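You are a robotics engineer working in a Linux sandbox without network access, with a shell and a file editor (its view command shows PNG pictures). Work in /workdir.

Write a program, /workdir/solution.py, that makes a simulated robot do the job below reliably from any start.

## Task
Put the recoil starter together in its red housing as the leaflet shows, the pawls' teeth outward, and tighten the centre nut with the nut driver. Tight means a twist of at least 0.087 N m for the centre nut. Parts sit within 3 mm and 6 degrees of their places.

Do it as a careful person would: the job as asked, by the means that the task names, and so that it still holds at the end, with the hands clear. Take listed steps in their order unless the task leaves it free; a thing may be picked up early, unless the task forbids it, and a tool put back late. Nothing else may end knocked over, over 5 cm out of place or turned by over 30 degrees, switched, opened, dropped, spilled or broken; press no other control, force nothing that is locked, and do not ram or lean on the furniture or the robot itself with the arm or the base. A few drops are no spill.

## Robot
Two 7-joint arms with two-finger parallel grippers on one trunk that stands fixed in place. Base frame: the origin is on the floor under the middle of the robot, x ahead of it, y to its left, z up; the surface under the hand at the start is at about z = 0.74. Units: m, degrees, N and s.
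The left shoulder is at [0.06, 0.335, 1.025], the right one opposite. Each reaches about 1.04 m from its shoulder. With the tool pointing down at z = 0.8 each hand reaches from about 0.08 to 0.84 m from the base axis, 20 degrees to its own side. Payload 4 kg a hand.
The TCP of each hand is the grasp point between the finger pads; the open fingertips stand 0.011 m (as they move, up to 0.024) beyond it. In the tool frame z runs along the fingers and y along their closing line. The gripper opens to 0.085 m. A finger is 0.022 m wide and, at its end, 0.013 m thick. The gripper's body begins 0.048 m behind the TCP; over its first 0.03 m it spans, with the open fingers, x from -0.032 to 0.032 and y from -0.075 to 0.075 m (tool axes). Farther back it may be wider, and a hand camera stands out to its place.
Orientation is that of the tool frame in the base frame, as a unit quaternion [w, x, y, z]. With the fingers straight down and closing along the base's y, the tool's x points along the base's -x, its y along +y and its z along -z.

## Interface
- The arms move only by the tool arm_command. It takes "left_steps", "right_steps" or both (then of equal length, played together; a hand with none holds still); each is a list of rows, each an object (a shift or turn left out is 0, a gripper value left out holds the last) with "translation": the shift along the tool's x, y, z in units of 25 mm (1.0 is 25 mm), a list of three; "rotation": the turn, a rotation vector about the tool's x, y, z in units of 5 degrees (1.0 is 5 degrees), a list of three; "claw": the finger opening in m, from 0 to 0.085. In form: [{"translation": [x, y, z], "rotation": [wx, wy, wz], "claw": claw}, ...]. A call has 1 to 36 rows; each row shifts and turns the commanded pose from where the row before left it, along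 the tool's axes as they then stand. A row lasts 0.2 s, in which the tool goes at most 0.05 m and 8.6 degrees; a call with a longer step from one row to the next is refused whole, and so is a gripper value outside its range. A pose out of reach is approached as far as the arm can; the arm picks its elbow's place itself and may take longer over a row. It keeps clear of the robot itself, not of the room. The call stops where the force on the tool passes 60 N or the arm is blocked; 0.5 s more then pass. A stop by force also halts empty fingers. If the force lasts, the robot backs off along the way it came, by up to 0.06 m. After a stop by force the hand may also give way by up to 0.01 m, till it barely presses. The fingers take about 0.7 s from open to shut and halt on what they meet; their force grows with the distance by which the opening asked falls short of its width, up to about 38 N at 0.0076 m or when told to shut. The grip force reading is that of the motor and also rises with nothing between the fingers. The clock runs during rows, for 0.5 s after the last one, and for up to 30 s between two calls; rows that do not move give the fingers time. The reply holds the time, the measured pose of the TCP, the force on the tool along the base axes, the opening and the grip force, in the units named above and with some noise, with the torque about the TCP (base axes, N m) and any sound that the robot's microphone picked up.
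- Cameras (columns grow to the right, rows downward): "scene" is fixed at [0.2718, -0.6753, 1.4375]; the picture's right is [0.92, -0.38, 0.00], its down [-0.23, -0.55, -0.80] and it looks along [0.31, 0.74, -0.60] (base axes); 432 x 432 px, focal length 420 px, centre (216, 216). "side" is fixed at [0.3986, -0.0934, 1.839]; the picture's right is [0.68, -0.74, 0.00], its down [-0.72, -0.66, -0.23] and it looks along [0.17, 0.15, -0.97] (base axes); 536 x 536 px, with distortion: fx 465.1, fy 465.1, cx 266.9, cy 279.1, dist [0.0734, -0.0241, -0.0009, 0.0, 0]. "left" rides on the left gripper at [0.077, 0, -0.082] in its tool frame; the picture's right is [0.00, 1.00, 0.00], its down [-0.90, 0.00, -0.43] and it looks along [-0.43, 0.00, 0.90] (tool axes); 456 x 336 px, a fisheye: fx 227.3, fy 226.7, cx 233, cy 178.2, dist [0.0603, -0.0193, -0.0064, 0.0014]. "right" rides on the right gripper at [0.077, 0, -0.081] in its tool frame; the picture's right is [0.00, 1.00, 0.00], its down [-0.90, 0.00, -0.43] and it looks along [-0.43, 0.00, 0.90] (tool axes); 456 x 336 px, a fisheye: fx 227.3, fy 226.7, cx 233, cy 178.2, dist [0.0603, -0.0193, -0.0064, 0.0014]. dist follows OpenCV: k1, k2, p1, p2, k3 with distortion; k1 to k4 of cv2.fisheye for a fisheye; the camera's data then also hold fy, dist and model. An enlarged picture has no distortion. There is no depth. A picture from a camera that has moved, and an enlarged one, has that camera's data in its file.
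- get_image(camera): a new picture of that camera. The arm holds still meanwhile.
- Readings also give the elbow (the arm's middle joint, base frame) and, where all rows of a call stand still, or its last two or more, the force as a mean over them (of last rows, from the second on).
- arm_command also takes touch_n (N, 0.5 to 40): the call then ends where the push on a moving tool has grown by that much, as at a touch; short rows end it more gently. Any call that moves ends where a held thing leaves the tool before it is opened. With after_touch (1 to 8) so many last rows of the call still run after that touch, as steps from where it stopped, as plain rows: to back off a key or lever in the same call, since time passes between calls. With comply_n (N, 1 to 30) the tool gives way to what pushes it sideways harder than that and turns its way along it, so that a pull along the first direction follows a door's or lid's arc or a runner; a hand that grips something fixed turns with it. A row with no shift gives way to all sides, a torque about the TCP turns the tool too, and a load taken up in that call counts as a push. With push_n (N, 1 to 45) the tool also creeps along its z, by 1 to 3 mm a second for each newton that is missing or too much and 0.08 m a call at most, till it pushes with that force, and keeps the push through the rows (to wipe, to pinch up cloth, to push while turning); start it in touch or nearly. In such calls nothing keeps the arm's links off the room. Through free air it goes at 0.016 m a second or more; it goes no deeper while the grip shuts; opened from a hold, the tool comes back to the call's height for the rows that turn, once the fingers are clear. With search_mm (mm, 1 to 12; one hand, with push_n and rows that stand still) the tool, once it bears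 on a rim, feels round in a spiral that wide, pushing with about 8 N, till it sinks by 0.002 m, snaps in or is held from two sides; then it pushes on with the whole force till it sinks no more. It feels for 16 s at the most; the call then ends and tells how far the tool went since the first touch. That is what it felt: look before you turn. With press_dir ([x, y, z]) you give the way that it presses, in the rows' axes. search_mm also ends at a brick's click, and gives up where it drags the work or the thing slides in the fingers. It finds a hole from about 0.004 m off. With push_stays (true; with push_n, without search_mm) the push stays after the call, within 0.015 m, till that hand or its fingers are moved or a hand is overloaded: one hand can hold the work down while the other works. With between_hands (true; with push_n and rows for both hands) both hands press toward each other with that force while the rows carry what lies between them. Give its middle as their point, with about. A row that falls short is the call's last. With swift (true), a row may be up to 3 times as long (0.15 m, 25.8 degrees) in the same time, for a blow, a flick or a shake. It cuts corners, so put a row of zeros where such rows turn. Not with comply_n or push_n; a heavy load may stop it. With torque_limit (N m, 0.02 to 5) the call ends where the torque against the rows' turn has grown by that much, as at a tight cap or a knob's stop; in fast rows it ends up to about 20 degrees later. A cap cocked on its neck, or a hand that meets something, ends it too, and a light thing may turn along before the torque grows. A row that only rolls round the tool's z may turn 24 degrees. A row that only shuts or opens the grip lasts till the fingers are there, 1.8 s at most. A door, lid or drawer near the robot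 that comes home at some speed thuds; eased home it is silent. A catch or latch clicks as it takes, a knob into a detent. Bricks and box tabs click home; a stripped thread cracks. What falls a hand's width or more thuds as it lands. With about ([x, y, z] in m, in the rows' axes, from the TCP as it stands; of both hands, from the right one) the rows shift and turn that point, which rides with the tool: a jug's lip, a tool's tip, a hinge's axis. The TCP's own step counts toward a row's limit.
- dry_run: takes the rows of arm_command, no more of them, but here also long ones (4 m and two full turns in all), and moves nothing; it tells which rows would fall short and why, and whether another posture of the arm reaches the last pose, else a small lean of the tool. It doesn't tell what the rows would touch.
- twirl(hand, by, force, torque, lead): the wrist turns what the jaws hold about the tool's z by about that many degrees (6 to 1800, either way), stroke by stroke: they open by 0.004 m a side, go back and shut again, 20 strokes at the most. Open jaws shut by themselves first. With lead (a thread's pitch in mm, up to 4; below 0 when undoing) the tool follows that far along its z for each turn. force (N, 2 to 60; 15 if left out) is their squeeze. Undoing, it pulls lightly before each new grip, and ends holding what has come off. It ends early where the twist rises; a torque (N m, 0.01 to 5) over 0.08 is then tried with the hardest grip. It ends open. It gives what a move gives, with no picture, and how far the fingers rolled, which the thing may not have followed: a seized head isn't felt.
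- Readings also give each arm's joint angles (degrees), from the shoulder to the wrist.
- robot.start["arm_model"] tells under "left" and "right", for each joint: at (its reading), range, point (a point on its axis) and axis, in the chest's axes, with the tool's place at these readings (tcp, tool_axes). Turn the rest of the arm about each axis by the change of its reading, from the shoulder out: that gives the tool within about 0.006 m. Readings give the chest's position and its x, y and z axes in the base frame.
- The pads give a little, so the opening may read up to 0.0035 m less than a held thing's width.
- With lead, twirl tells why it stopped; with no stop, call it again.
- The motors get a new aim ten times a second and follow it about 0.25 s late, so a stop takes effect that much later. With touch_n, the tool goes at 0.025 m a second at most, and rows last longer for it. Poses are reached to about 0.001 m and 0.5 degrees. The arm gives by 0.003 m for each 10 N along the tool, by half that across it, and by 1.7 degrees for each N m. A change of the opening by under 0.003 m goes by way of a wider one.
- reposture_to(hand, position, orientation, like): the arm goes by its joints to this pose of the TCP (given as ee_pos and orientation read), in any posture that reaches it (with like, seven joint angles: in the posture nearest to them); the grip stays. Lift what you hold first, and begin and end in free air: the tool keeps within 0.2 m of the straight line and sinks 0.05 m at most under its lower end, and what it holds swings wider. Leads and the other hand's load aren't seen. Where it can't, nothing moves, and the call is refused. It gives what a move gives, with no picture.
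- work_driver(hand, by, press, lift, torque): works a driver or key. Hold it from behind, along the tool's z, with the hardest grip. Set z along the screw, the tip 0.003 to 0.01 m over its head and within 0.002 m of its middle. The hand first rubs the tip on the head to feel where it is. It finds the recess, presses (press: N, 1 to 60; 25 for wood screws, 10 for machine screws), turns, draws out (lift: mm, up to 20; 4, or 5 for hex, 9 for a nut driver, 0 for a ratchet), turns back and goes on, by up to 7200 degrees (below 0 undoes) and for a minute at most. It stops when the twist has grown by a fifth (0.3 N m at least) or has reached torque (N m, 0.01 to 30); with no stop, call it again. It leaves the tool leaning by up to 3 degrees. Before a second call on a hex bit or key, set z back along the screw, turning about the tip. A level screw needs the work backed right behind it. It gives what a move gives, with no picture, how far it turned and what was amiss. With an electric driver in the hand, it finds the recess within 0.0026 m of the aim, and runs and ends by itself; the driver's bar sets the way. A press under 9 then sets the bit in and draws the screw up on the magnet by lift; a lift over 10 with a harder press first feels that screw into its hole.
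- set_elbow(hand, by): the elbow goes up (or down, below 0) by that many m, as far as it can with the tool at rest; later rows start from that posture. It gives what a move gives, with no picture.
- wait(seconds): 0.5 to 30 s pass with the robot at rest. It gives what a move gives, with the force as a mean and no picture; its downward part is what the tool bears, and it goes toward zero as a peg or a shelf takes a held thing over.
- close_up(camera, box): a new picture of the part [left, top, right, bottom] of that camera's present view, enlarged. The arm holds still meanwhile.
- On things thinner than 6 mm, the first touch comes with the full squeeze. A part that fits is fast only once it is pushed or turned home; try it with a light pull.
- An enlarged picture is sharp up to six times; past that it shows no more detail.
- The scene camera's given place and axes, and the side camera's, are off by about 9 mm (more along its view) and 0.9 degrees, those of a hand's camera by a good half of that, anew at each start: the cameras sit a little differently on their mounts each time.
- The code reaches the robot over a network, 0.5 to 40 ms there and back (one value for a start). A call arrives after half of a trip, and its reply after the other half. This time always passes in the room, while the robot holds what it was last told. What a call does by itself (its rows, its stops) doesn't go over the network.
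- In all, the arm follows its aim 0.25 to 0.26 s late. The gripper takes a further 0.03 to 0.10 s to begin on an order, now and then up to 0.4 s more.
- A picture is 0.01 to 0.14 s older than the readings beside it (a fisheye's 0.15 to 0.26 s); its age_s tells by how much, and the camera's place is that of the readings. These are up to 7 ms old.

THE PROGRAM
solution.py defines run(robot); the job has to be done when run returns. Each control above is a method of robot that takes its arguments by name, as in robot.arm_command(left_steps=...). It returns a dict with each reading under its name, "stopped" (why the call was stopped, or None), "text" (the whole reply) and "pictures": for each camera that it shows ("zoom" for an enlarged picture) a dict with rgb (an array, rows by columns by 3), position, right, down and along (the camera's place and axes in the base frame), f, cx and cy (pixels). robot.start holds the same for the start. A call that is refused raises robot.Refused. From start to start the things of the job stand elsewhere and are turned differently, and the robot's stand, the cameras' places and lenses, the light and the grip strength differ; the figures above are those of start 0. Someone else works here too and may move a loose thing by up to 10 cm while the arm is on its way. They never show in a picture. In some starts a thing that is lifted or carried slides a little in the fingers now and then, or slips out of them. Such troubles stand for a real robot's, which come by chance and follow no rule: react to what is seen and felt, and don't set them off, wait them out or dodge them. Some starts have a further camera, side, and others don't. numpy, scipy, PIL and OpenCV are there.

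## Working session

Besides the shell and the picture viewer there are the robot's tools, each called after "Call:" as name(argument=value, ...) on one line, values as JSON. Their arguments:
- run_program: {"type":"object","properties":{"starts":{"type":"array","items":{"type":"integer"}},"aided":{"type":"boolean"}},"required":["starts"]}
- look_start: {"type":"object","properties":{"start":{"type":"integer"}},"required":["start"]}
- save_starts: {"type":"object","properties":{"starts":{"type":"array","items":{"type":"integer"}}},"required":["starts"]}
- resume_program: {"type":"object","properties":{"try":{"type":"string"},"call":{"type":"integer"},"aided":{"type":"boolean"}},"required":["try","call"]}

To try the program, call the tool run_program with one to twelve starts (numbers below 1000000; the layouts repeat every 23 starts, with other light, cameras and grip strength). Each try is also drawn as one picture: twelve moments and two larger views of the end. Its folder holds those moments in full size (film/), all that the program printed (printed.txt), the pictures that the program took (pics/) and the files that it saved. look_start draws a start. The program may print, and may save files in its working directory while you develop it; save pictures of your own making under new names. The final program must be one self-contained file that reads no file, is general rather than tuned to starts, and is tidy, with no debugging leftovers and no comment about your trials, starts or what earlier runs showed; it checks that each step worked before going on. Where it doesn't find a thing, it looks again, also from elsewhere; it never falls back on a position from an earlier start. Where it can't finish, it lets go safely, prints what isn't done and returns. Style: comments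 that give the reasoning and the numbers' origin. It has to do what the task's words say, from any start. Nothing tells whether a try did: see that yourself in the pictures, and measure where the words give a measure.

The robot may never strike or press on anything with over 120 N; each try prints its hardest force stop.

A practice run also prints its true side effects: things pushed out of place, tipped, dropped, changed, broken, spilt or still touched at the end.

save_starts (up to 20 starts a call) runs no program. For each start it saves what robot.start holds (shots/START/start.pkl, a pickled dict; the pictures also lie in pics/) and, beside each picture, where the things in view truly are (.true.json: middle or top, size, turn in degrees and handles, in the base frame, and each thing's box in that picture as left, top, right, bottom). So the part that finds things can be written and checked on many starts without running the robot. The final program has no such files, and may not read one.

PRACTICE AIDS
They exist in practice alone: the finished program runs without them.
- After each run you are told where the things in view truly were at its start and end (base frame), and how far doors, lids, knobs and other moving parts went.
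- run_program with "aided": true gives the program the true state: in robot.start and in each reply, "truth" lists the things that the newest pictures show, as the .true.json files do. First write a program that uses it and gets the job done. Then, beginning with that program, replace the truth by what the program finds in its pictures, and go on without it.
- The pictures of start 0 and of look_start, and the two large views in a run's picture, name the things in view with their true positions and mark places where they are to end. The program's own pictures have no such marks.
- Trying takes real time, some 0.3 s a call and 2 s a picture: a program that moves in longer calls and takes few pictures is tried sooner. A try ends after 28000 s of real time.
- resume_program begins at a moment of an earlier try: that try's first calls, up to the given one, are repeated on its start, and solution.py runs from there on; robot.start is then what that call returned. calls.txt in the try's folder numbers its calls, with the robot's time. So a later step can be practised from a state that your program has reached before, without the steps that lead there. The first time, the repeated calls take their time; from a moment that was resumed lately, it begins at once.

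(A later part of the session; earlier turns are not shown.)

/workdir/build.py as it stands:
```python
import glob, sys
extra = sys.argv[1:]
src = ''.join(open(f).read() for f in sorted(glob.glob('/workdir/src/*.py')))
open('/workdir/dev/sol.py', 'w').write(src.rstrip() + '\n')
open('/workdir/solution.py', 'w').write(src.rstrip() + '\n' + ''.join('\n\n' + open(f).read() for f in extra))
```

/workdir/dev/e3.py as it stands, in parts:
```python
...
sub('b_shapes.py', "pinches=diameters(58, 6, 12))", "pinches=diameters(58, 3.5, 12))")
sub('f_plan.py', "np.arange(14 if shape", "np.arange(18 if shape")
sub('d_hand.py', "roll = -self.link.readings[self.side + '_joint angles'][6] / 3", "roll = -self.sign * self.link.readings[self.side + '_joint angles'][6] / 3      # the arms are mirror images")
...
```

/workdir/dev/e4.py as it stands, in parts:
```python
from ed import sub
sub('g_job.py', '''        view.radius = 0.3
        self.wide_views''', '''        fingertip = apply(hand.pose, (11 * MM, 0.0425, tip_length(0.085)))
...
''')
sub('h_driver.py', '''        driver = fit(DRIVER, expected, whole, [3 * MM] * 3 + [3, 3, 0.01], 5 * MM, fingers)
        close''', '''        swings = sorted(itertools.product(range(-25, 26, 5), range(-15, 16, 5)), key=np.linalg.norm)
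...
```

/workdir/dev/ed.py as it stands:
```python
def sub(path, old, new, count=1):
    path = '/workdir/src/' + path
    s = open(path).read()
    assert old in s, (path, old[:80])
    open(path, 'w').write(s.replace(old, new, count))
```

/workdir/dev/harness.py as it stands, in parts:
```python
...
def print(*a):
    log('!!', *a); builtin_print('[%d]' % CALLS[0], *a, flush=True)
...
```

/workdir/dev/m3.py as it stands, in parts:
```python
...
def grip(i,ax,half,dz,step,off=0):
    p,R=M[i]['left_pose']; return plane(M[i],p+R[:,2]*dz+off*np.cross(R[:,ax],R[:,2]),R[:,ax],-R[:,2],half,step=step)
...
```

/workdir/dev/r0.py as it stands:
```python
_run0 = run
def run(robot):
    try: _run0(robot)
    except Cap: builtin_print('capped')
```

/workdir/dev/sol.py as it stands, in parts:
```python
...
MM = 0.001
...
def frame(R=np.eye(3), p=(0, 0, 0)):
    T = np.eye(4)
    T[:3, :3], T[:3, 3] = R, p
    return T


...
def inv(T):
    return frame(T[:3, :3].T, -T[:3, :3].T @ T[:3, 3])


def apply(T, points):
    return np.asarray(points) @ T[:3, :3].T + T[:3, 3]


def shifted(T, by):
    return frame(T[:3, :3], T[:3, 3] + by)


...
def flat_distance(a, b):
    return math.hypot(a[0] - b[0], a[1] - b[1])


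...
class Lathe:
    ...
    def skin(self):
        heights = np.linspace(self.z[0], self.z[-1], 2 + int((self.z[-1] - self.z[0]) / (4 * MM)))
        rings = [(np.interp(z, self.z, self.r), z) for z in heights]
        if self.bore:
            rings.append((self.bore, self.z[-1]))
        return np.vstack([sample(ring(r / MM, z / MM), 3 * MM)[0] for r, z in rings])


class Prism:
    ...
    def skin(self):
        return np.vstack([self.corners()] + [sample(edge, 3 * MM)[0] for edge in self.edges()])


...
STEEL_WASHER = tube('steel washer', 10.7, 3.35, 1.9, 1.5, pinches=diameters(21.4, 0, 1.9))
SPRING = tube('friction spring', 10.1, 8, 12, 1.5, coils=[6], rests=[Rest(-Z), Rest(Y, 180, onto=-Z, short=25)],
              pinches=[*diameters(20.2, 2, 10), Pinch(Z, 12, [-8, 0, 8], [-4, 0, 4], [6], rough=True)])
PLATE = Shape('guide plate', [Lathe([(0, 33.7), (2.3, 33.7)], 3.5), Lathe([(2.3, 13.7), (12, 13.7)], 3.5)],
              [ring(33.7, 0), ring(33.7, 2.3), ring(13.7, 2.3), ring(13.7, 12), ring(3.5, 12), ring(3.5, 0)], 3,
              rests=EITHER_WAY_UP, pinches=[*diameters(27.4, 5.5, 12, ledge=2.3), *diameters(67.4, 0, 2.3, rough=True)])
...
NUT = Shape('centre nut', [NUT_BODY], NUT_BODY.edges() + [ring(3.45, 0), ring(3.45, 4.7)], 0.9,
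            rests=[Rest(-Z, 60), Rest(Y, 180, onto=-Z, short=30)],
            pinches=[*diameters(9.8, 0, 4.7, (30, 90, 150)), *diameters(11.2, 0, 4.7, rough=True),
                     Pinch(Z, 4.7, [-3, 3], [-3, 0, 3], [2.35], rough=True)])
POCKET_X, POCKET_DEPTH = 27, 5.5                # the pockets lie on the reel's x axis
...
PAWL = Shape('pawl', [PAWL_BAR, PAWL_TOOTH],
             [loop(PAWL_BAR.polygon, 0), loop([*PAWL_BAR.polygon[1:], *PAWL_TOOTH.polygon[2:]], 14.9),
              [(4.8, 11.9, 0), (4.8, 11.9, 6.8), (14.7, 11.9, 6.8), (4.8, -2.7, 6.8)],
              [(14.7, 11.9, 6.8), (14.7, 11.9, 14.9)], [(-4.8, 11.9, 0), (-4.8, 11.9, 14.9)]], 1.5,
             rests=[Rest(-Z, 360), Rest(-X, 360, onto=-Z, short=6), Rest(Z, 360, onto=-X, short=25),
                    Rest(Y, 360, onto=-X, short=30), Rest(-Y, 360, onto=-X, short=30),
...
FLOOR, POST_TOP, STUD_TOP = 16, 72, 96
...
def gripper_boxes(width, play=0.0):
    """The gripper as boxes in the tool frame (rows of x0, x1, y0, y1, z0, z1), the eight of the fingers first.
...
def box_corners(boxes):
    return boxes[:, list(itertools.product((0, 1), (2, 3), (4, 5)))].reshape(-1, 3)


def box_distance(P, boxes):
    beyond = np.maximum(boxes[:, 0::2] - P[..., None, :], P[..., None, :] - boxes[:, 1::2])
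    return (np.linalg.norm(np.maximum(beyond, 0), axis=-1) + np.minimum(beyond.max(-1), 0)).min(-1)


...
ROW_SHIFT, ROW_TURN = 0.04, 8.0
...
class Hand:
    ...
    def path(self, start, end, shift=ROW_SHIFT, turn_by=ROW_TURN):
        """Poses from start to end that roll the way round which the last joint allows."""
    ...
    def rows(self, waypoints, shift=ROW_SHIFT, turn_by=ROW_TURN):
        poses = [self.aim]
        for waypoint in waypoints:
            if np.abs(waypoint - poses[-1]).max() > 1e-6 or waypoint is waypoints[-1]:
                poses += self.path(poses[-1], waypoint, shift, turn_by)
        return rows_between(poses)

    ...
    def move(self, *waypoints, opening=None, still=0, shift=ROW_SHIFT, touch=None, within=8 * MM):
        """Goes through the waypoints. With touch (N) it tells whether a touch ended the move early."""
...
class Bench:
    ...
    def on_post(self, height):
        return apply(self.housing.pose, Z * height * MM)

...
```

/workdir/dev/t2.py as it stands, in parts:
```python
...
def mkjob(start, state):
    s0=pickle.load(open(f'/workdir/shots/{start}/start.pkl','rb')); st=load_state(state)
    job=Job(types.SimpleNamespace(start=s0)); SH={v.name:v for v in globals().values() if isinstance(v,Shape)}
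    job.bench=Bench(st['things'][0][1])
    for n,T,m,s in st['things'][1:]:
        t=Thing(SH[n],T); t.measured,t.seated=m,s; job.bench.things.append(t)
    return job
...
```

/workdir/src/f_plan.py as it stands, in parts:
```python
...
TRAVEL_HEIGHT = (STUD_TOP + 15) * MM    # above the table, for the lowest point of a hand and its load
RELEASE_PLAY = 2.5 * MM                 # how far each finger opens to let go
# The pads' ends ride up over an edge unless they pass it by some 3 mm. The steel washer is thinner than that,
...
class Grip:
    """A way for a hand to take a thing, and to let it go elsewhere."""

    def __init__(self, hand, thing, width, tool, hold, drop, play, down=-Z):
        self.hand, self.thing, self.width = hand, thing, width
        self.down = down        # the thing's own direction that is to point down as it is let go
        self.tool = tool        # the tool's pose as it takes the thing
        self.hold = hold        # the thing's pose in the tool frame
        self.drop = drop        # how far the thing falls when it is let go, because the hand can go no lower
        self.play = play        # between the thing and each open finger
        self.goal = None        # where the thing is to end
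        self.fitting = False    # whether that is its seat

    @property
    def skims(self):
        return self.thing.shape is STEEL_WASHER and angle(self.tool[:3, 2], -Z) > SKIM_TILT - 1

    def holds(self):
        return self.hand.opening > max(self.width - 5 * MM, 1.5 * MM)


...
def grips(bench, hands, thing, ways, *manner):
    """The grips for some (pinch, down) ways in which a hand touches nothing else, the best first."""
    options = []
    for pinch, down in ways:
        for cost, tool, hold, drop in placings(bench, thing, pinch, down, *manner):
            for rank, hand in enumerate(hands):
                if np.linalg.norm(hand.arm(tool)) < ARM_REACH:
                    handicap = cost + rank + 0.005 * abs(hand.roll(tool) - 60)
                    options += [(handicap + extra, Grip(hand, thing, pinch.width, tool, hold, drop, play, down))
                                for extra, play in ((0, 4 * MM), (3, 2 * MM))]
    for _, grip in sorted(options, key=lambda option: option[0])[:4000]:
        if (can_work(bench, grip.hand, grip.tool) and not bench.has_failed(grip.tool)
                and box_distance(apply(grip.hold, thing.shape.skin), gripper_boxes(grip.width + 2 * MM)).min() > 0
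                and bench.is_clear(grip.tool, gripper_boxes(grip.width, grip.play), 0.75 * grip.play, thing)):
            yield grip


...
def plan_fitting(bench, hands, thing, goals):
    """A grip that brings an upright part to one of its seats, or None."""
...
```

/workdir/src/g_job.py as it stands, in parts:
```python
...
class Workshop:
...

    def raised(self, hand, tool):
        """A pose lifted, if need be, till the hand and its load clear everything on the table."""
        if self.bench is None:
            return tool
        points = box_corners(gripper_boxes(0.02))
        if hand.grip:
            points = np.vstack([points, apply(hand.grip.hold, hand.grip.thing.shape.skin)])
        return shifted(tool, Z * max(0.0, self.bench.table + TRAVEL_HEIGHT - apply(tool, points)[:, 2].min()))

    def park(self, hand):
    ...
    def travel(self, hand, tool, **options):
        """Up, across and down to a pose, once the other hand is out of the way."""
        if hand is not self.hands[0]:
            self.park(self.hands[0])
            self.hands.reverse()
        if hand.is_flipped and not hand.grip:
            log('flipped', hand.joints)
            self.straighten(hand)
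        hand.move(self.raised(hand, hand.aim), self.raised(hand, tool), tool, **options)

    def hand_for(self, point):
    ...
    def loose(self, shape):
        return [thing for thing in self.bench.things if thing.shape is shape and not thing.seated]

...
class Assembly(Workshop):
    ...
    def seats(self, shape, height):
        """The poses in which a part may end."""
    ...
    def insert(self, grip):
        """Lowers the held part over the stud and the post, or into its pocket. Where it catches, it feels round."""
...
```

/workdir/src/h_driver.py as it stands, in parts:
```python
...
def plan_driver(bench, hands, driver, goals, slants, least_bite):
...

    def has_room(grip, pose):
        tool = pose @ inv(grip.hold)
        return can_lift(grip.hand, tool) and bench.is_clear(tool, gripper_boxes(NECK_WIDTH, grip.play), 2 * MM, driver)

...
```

```bash
cd /workdir && python3 - <<'EOF'
import sys; sys.path.insert(0,'dev')
from ed import sub
sub('g_job.py', '''    def raised(self, hand, tool):
        """A pose lifted, if need be, till the hand and its load clear everything on the table."""
        if self.bench is None:
            return tool
        points = box_corners(gripper_boxes(0.02))
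        if hand.grip:
            points = np.vstack([points, apply(hand.grip.hold, hand.grip.thing.shape.skin)])
        return shifted(tool, Z * max(0.0, self.bench.table + TRAVEL_HEIGHT - apply(tool, points)[:, 2].min()))
''', '''    def at_height(self, hand, tool, height):
        """A pose raised or lowered till the lowest point of the hand and its load is at a height above the table."""
        points = box_corners(gripper_boxes(0.02))
        if hand.grip:
            points = np.vstack([points, hand.grip.load])
        return shifted(tool, Z * (self.bench.table + height - apply(tool, points)[:, 2].min()))

    def raised(self, hand, tool):
        """A pose lifted, if need be, till the hand and its load clear everything on the table."""
        return max(tool, self.at_height(hand, tool, TRAVEL_HEIGHT), key=lambda T: T[2, 3]) if self.bench else tool

    def low_way(self, hand, tool):
        """Poses that carry a part to above a place as low as is safe: dropped from higher, it could bounce off the table."""
        load = hand.grip.load
        boxes = np.vstack([gripper_boxes(hand.grip.width), np.c_[load.min(0), load.max(0)].ravel()])
        skins = np.vstack([thing.skin() for thing in self.bench.things])

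        def least_height(T):
            near = skins[np.linalg.norm((skins - T[:3, 3])[:, :2], axis=1) < 0.25]
            for height in np.arange(CARRY_HEIGHT, TRAVEL_HEIGHT, 0.01):
                if box_distance(apply(inv(self.at_height(hand, T, height)), near), boxes).min(initial=1) > ROW_SHIFT / 2:
                    return height
            return TRAVEL_HEIGHT

        poses = [hand.aim, *hand.path(hand.aim, tool)]
        heights = [least_height(T) for T in poses]
        # The arm cuts corners, so it climbs a row early and sinks a row late.
        return [self.at_height(hand, T, max(heights[max(i - 1, 0):i + 2])) for i, T in enumerate(poses)]
''')
sub('g_job.py', '''        hand.move(self.raised(hand, hand.aim), self.raised(hand, tool), tool, **options)
''', '''        way = self.low_way(hand, tool) if hand.grip else [self.raised(hand, hand.aim), self.raised(hand, tool)]
        hand.move(*way, tool, **options)
''')
sub('f_plan.py', '''RELEASE_PLAY = 2.5''', '''CARRY_HEIGHT = 40 * MM                  # clears any loose part, even one that has been moved unseen
RELEASE_PLAY = 2.5''')
sub('f_plan.py', '''    @property
    def skims(self):''', '''    @property
    def load(self):
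        """Points on the held thing, in the tool frame."""
        return apply(self.hold, self.thing.shape.skin)

    @property
    def skims(self):''')
sub('f_plan.py', "box_distance(apply(grip.hold, thing.shape.skin), gripper_boxes", "box_distance(grip.load, gripper_boxes")
sub('h_driver.py', "    def has_room(grip, pose):", "    def has_room(grip, pose):") 
EOF
python3 build.py dev/harness.py dev/r0.py && cd dev && cat > t10.py <<'EOF'
from t2 import *
import time
job=mkjob(2,'/workdir/runs/054_start14/state_216.pkl'); B=job.bench
for shape,h in ((PAWL,57),(SPRING,63),(PLATE,75),(STEEL_WASHER,87),(NUT,96)):
  for t in job.loose(shape):
    g=plan_fitting(B,job.hands,t,job.seats(shape,h))
    if g is None: print(shape.name,'none'); continue
    hand=g.hand; hand.aim=g.tool; hand.grip=g; B.things.remove(t)
    m=POCKET_DEPTH*MM if shape is PAWL else B.on_post(STUD_TOP)[2]-g.goal[2,3]
    tool=shifted(g.goal,(m+8*MM)*Z)@inv(g.hold)
    t0=time.time(); way=job.low_way(hand,tool)
    print(shape.name,'%.2fs'%(time.time()-t0),len(hand.rows([*way,tool])),[(round(flat_distance(T[:3,3],B.on_post(0))*1e3),round((apply(T,g.load)[:,2].min()-B.table)*1e3)) for T in way])
    B.things.append(t); hand.grip=None
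EOF
python3 t10.py
```

```text
pawl 0.41s 18 [(376, 40), (340, 40), (303, 40), (267, 40), (230, 40), (194, 40), (158, 40), (121, 70), (85, 90), (49, 111), (16, 111), (27, 111)]
pawl 0.37s 16 [(354, 40), (316, 40), (278, 40), (240, 40), (202, 40), (164, 40), (126, 70), (88, 90), (50, 111), (13, 111), (27, 111)]
friction spring 0.49s 15 [(393, 40), (358, 40), (322, 40), (286, 40), (250, 40), (215, 40), (179, 40), (143, 70), (107, 80), (72, 111), (36, 111), (0, 111)]
guide plate 0.67s 14 [(385, 40), (347, 50), (308, 60), (270, 60), (232, 60), (193, 80), (155, 90), (116, 110), (78, 111), (39, 111), (3, 111)]
steel washer 0.37s 13 [(310, 53), (276, 53), (241, 53), (207, 53), (172, 43), (138, 73), (103, 93), (69, 114), (34, 114), (0, 114)]
centre nut 0.39s 13 [(284, 40), (258, 40), (232, 40), (206, 40), (180, 40), (155, 40), (129, 70), (103, 70), (77, 90), (52, 111), (26, 111), (0, 111)]
```

Call:
run_program(starts=[14], aided=true)

```text
start 14: the program ran to its end; ended at 1587 s after 801 calls; force stops 0; side effects: none; picture: runs/055_start14/film.png
truly, at the start (base frame, m): spring cassette middle [0.666, 0.162, 0.746], turned -105.0 degrees; blue thrust washer middle [0.714, -0.295, 0.766], turned -94.0 degrees; rope reel middle [0.75, 0.304, 0.755], turned -102.0 degrees; orange pawl middle [0.519, -0.395, 0.747], turned 74.0 degrees; orange pawl middle [0.599, -0.395, 0.763], turned 65.0 degrees; friction spring middle [0.66, -0.443, 0.762], turned -67.0 degrees; guide plate middle [0.841, -0.385, 0.746], turned -61.0 degrees; steel washer middle [0.71, -0.355, 0.765], turned -94.0 degrees
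truly, at the end (base frame, m): spring cassette middle [0.655, -0.051, 0.762], turned -124.0 degrees; blue thrust washer middle [0.655, -0.05, 0.77], turned -78.0 degrees; rope reel middle [0.655, -0.051, 0.787], turned -92.0 degrees; orange pawl middle [0.653, -0.083, 0.805], turned -92.0 degrees; orange pawl middle [0.656, -0.018, 0.805], turned 88.0 degrees; friction spring middle [0.655, -0.049, 0.808], turned -70.0 degrees; guide plate middle [0.656, -0.05, 0.82], turned -47.0 degrees; steel washer middle [0.655, -0.05, 0.827], turned -88.0 degrees; centre nut middle [0.655, -0.05, 0.83], turned 164.0 degrees; nut driver middle [0.613, 0.08, 0.756], turned -1.0 degrees; starter parts holder middle [0.661, -0.352, 0.752], turned -94.0 degrees; leaflet middle [1.015, -0.044, 0.873], turned -79.0 degrees
[165] Trying again, as the right hand stopped in row 10 (right hand): the held thing left the tool; the commanded pose is now the measured one.
[229] Trying again, as the pawl was not where it was thought to be.
[455] Trying again, as the right hand stopped in row 5 (right hand): the held thing left the tool; the commanded pose is now the measured one.
[587] Trying again, as the right hand stopped in row 8 (right hand): the held thing left the tool; the commanded pose is now the measured one.
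[634] Trying again, as the nut driver was not where it was thought to be.
[636] Trying again, as the fingers cannot get at the nut driver.
[674] Trying again, as the fingers cannot get at the nut driver.
[676] Trying again, as the fingers cannot get at the nut driver.
[678] Trying again, as the fingers cannot get at the nut driver.
[716] Trying again, as the fingers cannot get at the nut driver.
[718] Trying again, as the fingers cannot get at the nut driver.
[720] Trying again, as the fingers cannot get at the nut driver.
[758] Trying again, as the fingers cannot get at the nut driver.
[760] Trying again, as the fingers cannot get at the nut driver.
[762] Trying again, as the fingers cannot get at the nut driver.
[800] Trying again, as the fingers cannot get at the nut driver.
capped
```

```bash
cd /workdir && grep -v "^      " runs/055_start14/log.txt | cut -c1-260 | sed -n '/^\[16[0-9] /,$p' | grep -v "confirm holder\|coils" | head -170
```

```text
[160 345] hover pawl 0.89 [ 0.35 -0.27 -0.  ]
[164 349] grip pawl [ 0.13 -0.11 -0.05] 0.2
[165 352]   stop arm_command stopped in row 10 (right hand): the held thing left the tool; the commanded pose is now the measured one
[165 352] !! Trying again, as the right hand stopped in row 10 (right hand): the held thing left the tool; the commanded pose is now the measured one.
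[169 358] hover pawl 0.89 [ 0.1  -0.42 -0.  ]
[173 362] grip pawl [-0.11 -1.15  0.11] 0.1
[175 367] inhand pawl 0.81 [-0.31  0.13  0.53] [-0.02  0.48  0.67] [0.653, -0.019, 0.8173] [([0.514, -0.353, 0.752], -161.0, 90), ([0.653, -0.018, 0.818], 92.0, 0)]
[179 370] insert pawl [0. 0.] -0.2 0.0 [ 0.  -0.6  0.8] [0.42 0.08]
[185 378] seat pawl 0.75 [0.34 0.54 0.44] 1.9 0.3 [0.3, 0.3] [([0.514, -0.353, 0.752], -161.0, 90), ([0.653, -0.018, 0.805], 93.0, 0)]
[185 378] CHECKPOINT 9 cpu 119
[189 382]   leaning? 0.39 0.47 18 [0.571, -0.1568, 0.7552]
[189 382] inspect pawl 0.0 [0.6128, -0.1576, 0.751] 1 1 [([0.514, -0.353, 0.752], -161.0, 90), ([0.653, -0.018, 0.805], 93.0, 0)] 
[225 453] inspect guide plate 0.95 [0.8411, -0.3854, 0.7461] 0 0 [([0.841, -0.385, 0.746], -61.0, 0)] 
[225 453] confirm nut driver [1.28]
[229 484] inspect pawl 0.83 [0.5137, -0.3532, 0.752] 3 0 [([0.514, -0.353, 0.752], -161.0, 90), ([0.653, -0.018, 0.805], 93.0, 0)] 
[229 484] stock 
[229 484] !! Trying again, as the pawl was not where it was thought to be.
[231 499] relocate pawl True right [0.6068, -0.3543, 0.766]
[233 505] hover pawl 0.81 [-0.59 -0.39 -0.  ]
[237 510] grip pawl [-0.33 -0.38 -0.49] -0.3
[239 516] inhand pawl 0.82 [0.29 0.02 0.52] [-0.08  1.7   0.16] [0.6122, -0.3608, 0.7849] [([0.612, -0.36, 0.785], -120.0, 90), ([0.653, -0.018, 0.805], 93.0, 0)]
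[249 530] inspect pawl 0.81 [0.6156, -0.3549, 0.7656] 1 0 [([0.615, -0.355, 0.766], -48.0, 90), ([0.653, -0.018, 0.805], 93.0, 0)] 
[249 530] relocate pawl False right [0.6108, -0.3529, 0.7606]
[251 533] hover pawl 0.87 [ 0.08 -0.1  -0.  ]
[255 538] grip pawl [-0.35 -0.21 -0.3 ] 0.1
[257 541] inhand pawl 0.81 [-0.44 -0.17  0.46] [-0.15  4.1   0.17] [0.6127, -0.3611, 0.7802] [([0.613, -0.361, 0.78], -44.0, 90), ([0.653, -0.018, 0.805], 93.0, 0)]
[259 544]   stop arm_command stopped in row 4 (right hand): the force on the tool changed
[266 552] inspect pawl 0.82 [0.6119, -0.3595, 0.7656] 1 0 [([0.611, -0.36, 0.766], -97.0, 90), ([0.653, -0.018, 0.805], 93.0, 0)] 
[266 552] relocate pawl True right [0.6152, -0.3629, 0.7563]
[268 557] hover pawl 0.83 [ 0.07 -0.13 -0.  ]
[272 562] grip pawl [-0.21 -0.16 -0.73] 0.4
[274 566] inhand pawl 0.85 [-0.4   0.05  0.65] [ 0.01 -1.71 -0.26] [0.6127, -0.3607, 0.7797] [([0.612, -0.36, 0.78], 140.0, 6), ([0.653, -0.018, 0.805], 93.0, 0)]
[276 569]   stop arm_command stopped in row 4 (right hand): the force on the tool changed
[283 576] inspect pawl 0.84 [0.6114, -0.3603, 0.7633] 0 0 [([0.611, -0.36, 0.763], 139.0, 0), ([0.653, -0.018, 0.805], 93.0, 0)] 
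[285 580] hover pawl 0.9 [ 0.33 -0.1  -0.  ]
[289 584] grip pawl [-0.26 -0.64  0.3 ] 0.3
[291 592] inhand pawl 0.82 [-0.22  0.14  0.63] [-0.01  0.41  0.76] [0.6557, -0.0823, 0.8178] [([0.656, -0.083, 0.819], -88.0, 0), ([0.653, -0.018, 0.805], 93.0, 0)]
[295 596] insert pawl [0. 0.] -0.0 0.0 [ 0.1  0.  -0.3] [-0.03  0.51]
[302 608] seat pawl 0.89 [-0.68 -0.43  1.03] 2.1 0.6 [0.3, 0.3] [([0.655, -0.083, 0.805], -88.0, 0), ([0.653, -0.018, 0.805], 93.0, 0)]
[302 608] CHECKPOINT 8 cpu 206
[306 613] inspect friction spring 0.9 [0.6598, -0.4433, 0.7621] 0 0 [([0.66, -0.443, 0.762], -67.0, 0)] 
[308 617] hover friction spring 0.85 [-0.05  0.12  0.  ]
[314 622] grip friction spring [ 0.62  0.01 -0.7 ] 0.3
[316 627] inhand friction spring 0.75 [-0.47  0.38  0.58] [ 0.22 -1.43  0.04] [0.655, -0.0511, 0.8491] [([0.655, -0.051, 0.849], -57.0, 0)]
[322 633] insert friction spring [0. 0.] 0.1 0.0 [0.5 0.7 0.3] [0.25 0.61]
[328 641] seat friction spring 0.89 [-0.2   0.98  0.25] 0.6 0.3 [0.3, 0.3] [([0.655, -0.049, 0.809], -56.0, 0)]
[328 641] CHECKPOINT 7 cpu 207
[330 645] hover guide plate 0.94 [-0.02  0.16 -0.  ]
[334 649] grip guide plate [-0.27 -0.73 -0.01] -0.5
[336 654] inhand guide plate 0.8 [-0.22  0.28 -0.12] [0.02 0.87 0.25] [0.6552, -0.0494, 0.8519] [([0.655, -0.05, 0.852], -27.0, 0)]
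[341 658] insert guide plate [0. 0.] 0.1 0.0 [-0.8 -0.3 -1.1] [ 0.46 -0.32]
[347 664] seat guide plate 0.94 [ 0.64 -0.75  0.06] 0.8 -0.4 [0.0, 0.0] [([0.656, -0.051, 0.821], -27.0, 0)]
[347 664] CHECKPOINT 6 cpu 208
[351 669] inspect steel washer 0.95 [0.7106, -0.3552, 0.7648] 0 0 [([0.71, -0.355, 0.765], -94.0, 0)] 
[353 675] hover steel washer 0.97 [-0.79 -0.4  -0.  ]
[358 679] grip steel washer [ 0.04  0.53 -0.6 ] -0.4
[360 684] inhand steel washer 0.86 [-0.69  0.28 -2.26] [ 0.15  0.58 -0.  ] [0.6543, -0.0505, 0.8478] [([0.655, -0.05, 0.849], -68.0, 1)]
[364 687]   stop arm_command stopped in row 2 (right hand): the force on the tool changed
[364 687] insert steel washer [0. 0.] 5.7 3.1 [-0.5 -0.5  0.9] [ 0.17 -0.45]
[367 690]   stop arm_command stopped in row 2 (right hand): the force on the tool changed
[367 690] insert steel washer [0. 0.] 5.9 3.1 [-0.5 -1.4  0.6] [-0.03 -0.35]
[370 692]   stop arm_command stopped in row 2 (right hand): the force on the tool changed
[370 692] insert steel washer [0.9 0. ] 7.4 3.1 [-3.6 -1.3 -1.8] [ 0.21 -0.34]
[373 695]   stop arm_command stopped in row 2 (right hand): the force on the tool changed
[373 695] insert steel washer [0.  0.9] 8.7 3.1 [ 0.3 -0.6  0.2] [-0.06  0.57]
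[376 698] insert steel washer [-0.9  0. ] 5.7 3.1 [-0.8 -0.4  3.4] [-0.83 -0.08]
[382 707] seat steel washer 0.97 [ 0.16  0.35 -0.98] 2.1 -0.1 [0.28, 0.3] [([0.655, -0.05, 0.828], -68.0, 0)]
[382 707] CHECKPOINT 5 cpu 209
[386 712] inspect centre nut 0.75 [0.5141, -0.296, 0.7424] 0 0 [([0.514, -0.296, 0.742], 42.0, 0)] 
[388 715] hover centre nut 0.75 [-0.14 -0.01 -0.  ]
[392 719] grip centre nut [-0.28  0.56 -0.6 ] 0.2
[394 724] inhand centre nut 0.7 [-0.05  0.22 -0.04] [0.07 2.19 0.29] [0.6552, -0.0505, 0.8457] [([0.655, -0.05, 0.846], -41.0, 0)]
[398 727] insert centre nut [0. 0.] -0.4 0.0 [ 0.   0.9 -0.1] [-0.33 -0.67]
[399 728]   stop arm_command stopped in row 1 (right hand): the force on the tool changed
[400 731] nut start -1.7296 -2.2387 [-0.5  0.1  4.2] -78.2
[401 734]   stop arm_command stopped in row 6 (right hand): the force on the tool changed
[401 734]   pull True -2.2387 [-1.1  0.4 -2.4]
[403 779] twirl 1.7 {'fingers rolled': 612.0, 'strokes': 4} [ 1.45  1.12 20.8 ]
[411 793] nut 0.75 [ 0.16  0.11 -4.33] 35.5479 [([0.655, -0.05, 0.835], -52.0, 0)]
[416 848] twirl 2 {'fingers rolled': 720.0, 'strokes': 5} [ 0.35  0.62 17.9 ]
[417 912] twirl 2 {'fingers rolled': 579.0, 'strokes': 7} [-0.25 -0.18 17.3 ]
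[419 930]   stop twirl the twist at the wrist rose to the torque asked for
[419 930] twirl 0.66 {'stopped': 'the twist at the wrist rose to the torque asked for', 'fingers rolled': 73.0, 'strokes': 2} [-0.15  0.02 16.9 ]
[420 940]   stop twirl the twist at the wrist rose to the torque asked for
[420 940] twirl 0.46 {'stopped': 'the twist at the wrist rose to the torque asked for', 'fingers rolled': 1.0, 'strokes': 2} [-0.15  0.12 16.9 ]
[427 952] nut 0.76 [ 0.13  0.16 -8.  ] 14.7886 [([0.655, -0.05, 0.831], -14.0, 0)]
[427 952] CHECKPOINT 4 cpu 212
[431 957] reel 0.84 -1.6 [([0.655, -0.051, 0.788], -92.0, 0)]
[442 976] reel 0.83 3.4 [([0.655, -0.051, 0.788], -87.0, 0)]
[442 976] CHECKPOINT 3 cpu 215
[446 981] inspect driver 0.71 [0.8213, -0.1102, 0.7541] 98.5922 [([0.822, -0.111, 0.755], -82.0, 0)]
[446 981] carry right [0.6813, 0.1498, 0.7541] 158.5922 [-0.   -0.   16.57] [-1.    0.   -0.09]
[449 994] hover nut driver 0.69 [ 0.45 -0.59 -0.  ]
[454 1000] grip nut driver [ 0.97  0.11 -0.37] 0.0
[455 1002]   stop arm_command stopped in row 5 (right hand): the held thing left the tool; the commanded pose is now the measured one
[455 1002] !! Trying again, as the right hand stopped in row 5 (right hand): the held thing left the tool; the commanded pose is now the measured one.
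[462 1015] inspect driver 0.71 [0.8181, -0.1103, 0.7541] 100.154 [([0.819, -0.111, 0.755], -80.0, 0)]
[462 1015] carry right [0.6581, 0.1497, 0.7541] 160.154 [ 0.    0.   15.78] [-1.    0.    0.09]
[465 1028] hover nut driver 0.74 [ 0.36  1.26 -0.  ]
[469 1033] grip nut driver [0.01 0.11 0.52] 0.1
[473 1043]   stop arm_command stopped in row 12 (right hand): the force on the tool change
[480 1055] inspect driver 0.71 [0.659, 0.1492, 0.7541] 159.9617 [([0.66, 0.149, 0.755], -20.0, 0)]
[480 1055] work right [ 0.    0.   12.75] 0.0 (11.37768861678914, -60.62231138321086) [0.659, 0.1492, 0.7541]
[483 1068] hover nut driver 0.75 [-0.1  0.  -0. ]
[487 1074] grip nut driver [ 0.02 -0.2  -0.01] -0.9
[493 1090] whole 0.68 [-0.14 -0.53  0.  ]
[495 1090] sight 0.65 [0.68, 0.67] [0.35, 0.5] tip [ 2.12  0.34 -0.64] nut [ 0.3   0.41 -7.51] 20 neck [ 0.24  0.69 13.78] 0.0271 
[506 1106]   hook -20:[ 0.9 -0.8 -0.5] -22:[-0.3  0.1 -0.6] -30:[-0.5  0.9 -0.7] -38:[-0.8  0.6 -0.6] -46:[-0.8 -1.  -2. ] -54:[-1.5 -0.2 -3.7] -57:[-1.2 -0.5 -4.2]
[508 1108] stroke -57 -61 -61 None [ 0.9  0.4 -6.2] [0.0, -0.02, 0.0]
[511 1110] try True False [(-17.0, 0.828), (-76.0, 0.826), (-36.0, 0.814), (-87.0, 0.773)]
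[514 1113] whole 0.67 [ 1.04  0.15 -0.  ]
[516 1113] sight 0.65 [0.68, 0.67] [0.25, 0.53] tip [-0.25  1.15  0.12] nut [ 0.28  0.66 -7.39] 12 neck [ 0.09 -0.67 13.86] 0.0271 
[524 1124]   hook 12:[ 1.1 -0.2 -1. ] 10:[-0.2 -0.  -1.2] 2:[-1.1  0.8 -4. ] -1:[-0.4 -0.3 -4.7]
[526 1128] stroke -1 -61 -61 None [-2.2  0.5 -5.6] [0.29, 0.31, 0.03]
[529 1131] try True False [(-77.0, 0.828), (-79.0, 0.826), (-39.0, 0.814), (-89.0, 0.773)]
[532 1134] whole 0.66 [0.25 0.61 0.  ]
[534 1134] sight 0.63 [0.68, 0.66] [0.2, 0.51] tip [-1.82  0.57  0.16] nut [ 0.31  0.63 -7.53] 14 neck [ 0.09 -0.69 13.5 ] 0.0271 
[541 1145]   hook 12:[ 1.2  0.  -0.7] 10:[-0.2  0.3 -2.5] 7:[ 0.2 -0.1 -5. ]
[543 1148] stroke 7 -60 -61 None [-2.4  0.9 -0.1] [0.12, 0.33, 0.08]
[546 1151] try True False [(-139.0, 0.828), (-83.0, 0.826), (-42.0, 0.814), (-90.0, 0.773)]
[549 1154] whole 0.66 [0.31 0.86 0.  ]
[551 1154] sight 0.63 [0.65, 0.66] [0.46, 0.54] tip [-1.83  0.55  0.39] nut [ 0.29  1.24 -7.19] 12 neck [-0.35 -0.88 13.6 ] 0.0269 
[559 1165]   hook 12:[ 1.4 -0.3 -1.2] 10:[-0.9 -0.3 -2.3] 2:[-1.3  1.1 -4.5] -1:[-0.9  0.1 -4.9]
[561 1169]   stop arm_command stopped in row 8 (right hand): the torque grew by the amount asked; the commanded pose is now the measured one
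[561 1169] stroke -2 -58 -61 stopped in row 8 (right hand): the torque grew by  [ 2.2  0.1 -0.2] [0.14, -0.23, -0.03]
[563 1171]   stop arm_command stopped in row 1 (right hand): the torque grew by the amount asked; the commanded pose is now the measured one
[563 1171] stroke -54 -60 -61 stopped in row 1 (right hand): the torque grew by  [-0.6 -0.6 -0.3] [-0.03, 0.03, 0.18]
[566 1173] try True True [(164.0, 0.828), (-88.0, 0.826), (-47.0, 0.814), (-92.0, 0.772)]
[571 1192]   stop arm_command stopped in row 12 (right hand): the force on the tool change
[573 1194] CHECKPOINT 2 cpu 230
[578 1205] inspect driver 0.7 [0.6573, 0.1493, 0.7541] 160.6614 [([0.659, 0.15, 0.755], -19.0, 0)]
[578 1205] driver off 0.3078 62.1308
[578 1205] carry right [0.8219, -0.1108, 0.7542] 98.474 [ 0.    0.   16.57] [-1.    0.   -0.09]
[581 1217] hover nut driver 0.69 [ 0.95 -0.73 -0.  ]
[585 1224] grip nut driver [ 0.47  0.03 -0.27] 0.1
[587 1228]   stop arm_command stopped in row 8 (right hand): the held thing left the tool; the commanded pose is now the measured one
[587 1228] !! Trying again, as the right hand stopped in row 8 (right hand): the held thing left the tool; the commanded pose is now the measured one.
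[594 1241] inspect driver 0.22 [0.6576, 0.0386, 0.7541] 155.5068 [([0.613, 0.08, 0.756], -1.0, 10)]
[598 1251]   leaning? 0.27 [0.6422, 0.0471, 0.7635] [-0.84  0.45 -0.31] 
[634 1313] inspect driver 0.75 [0.6119, 0.0786, 0.7541] 178.0783 [([0.613, 0.08, 0.756], -1.0, 10)]
[634 1313] stock 
[634 1313] !! Trying again, as the nut driver was not where it was thought to be.
[636 1318] driver off 0.2828 79.5262
[636 1318] !! Trying again, as the fingers cannot get at the nut driver.
[669 1342] confirm nut driver [1.44]
[669 1342] stock 
[674 1380] inspect driver 0.73 [0.6108, 0.0784, 0.7541] 178.124 [([0.613, 0.08, 0.756], -1.0, 10)]
[674 1380] driver off 0.2835 79.5717
[674 1380] !! Trying again, as the fingers cannot get at the nut driver.
[676 1386] driver off 0.2835 79.5717
[676 1386] !! Trying again, as the fingers cannot get at the nut driver.
[678 1389] driver off 0.2835 79.5717
[678 1389] !! Trying again, as the fingers cannot get at the nut driver.
[711 1412] confirm nut driver [1.47]
[711 1412] stock 
[716 1448] inspect driver 0.73 [0.6118, 0.0787, 0.7541] 178.0336 [([0.613, 0.08, 0.756], -1.0, 10)]
[716 1448] driver off 0.2829 79.4815
[716 1448] !! Trying again, as the fingers cannot get at the nut driver.
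[718 1454] driver off 0.2829 79.4815
[718 1454] !! Trying again, as the fingers cannot get at the nut driver.
[720 1456] driver off 0.2829 79.4815
[720 1456] !! Trying again, as the fingers cannot get at the nut driver.
[753 1480] confirm nut driver [1.47]
[753 1480] stock 
[758 1516] inspect driver 0.73 [0.6118, 0.0787, 0.7541] 178.1917 [([0.613, 0.08, 0.756], -1.0, 10)]
[758 1516] driver off 0.283 79.6393
[758 1516] !! Trying again, as the fingers cannot get at the nut driver.
[760 1522] driver off 0.283 79.6393
[760 1522] !! Trying again, as the fingers cannot get at the nut driver.
[762 1524] driver off 0.283 79.6393
```

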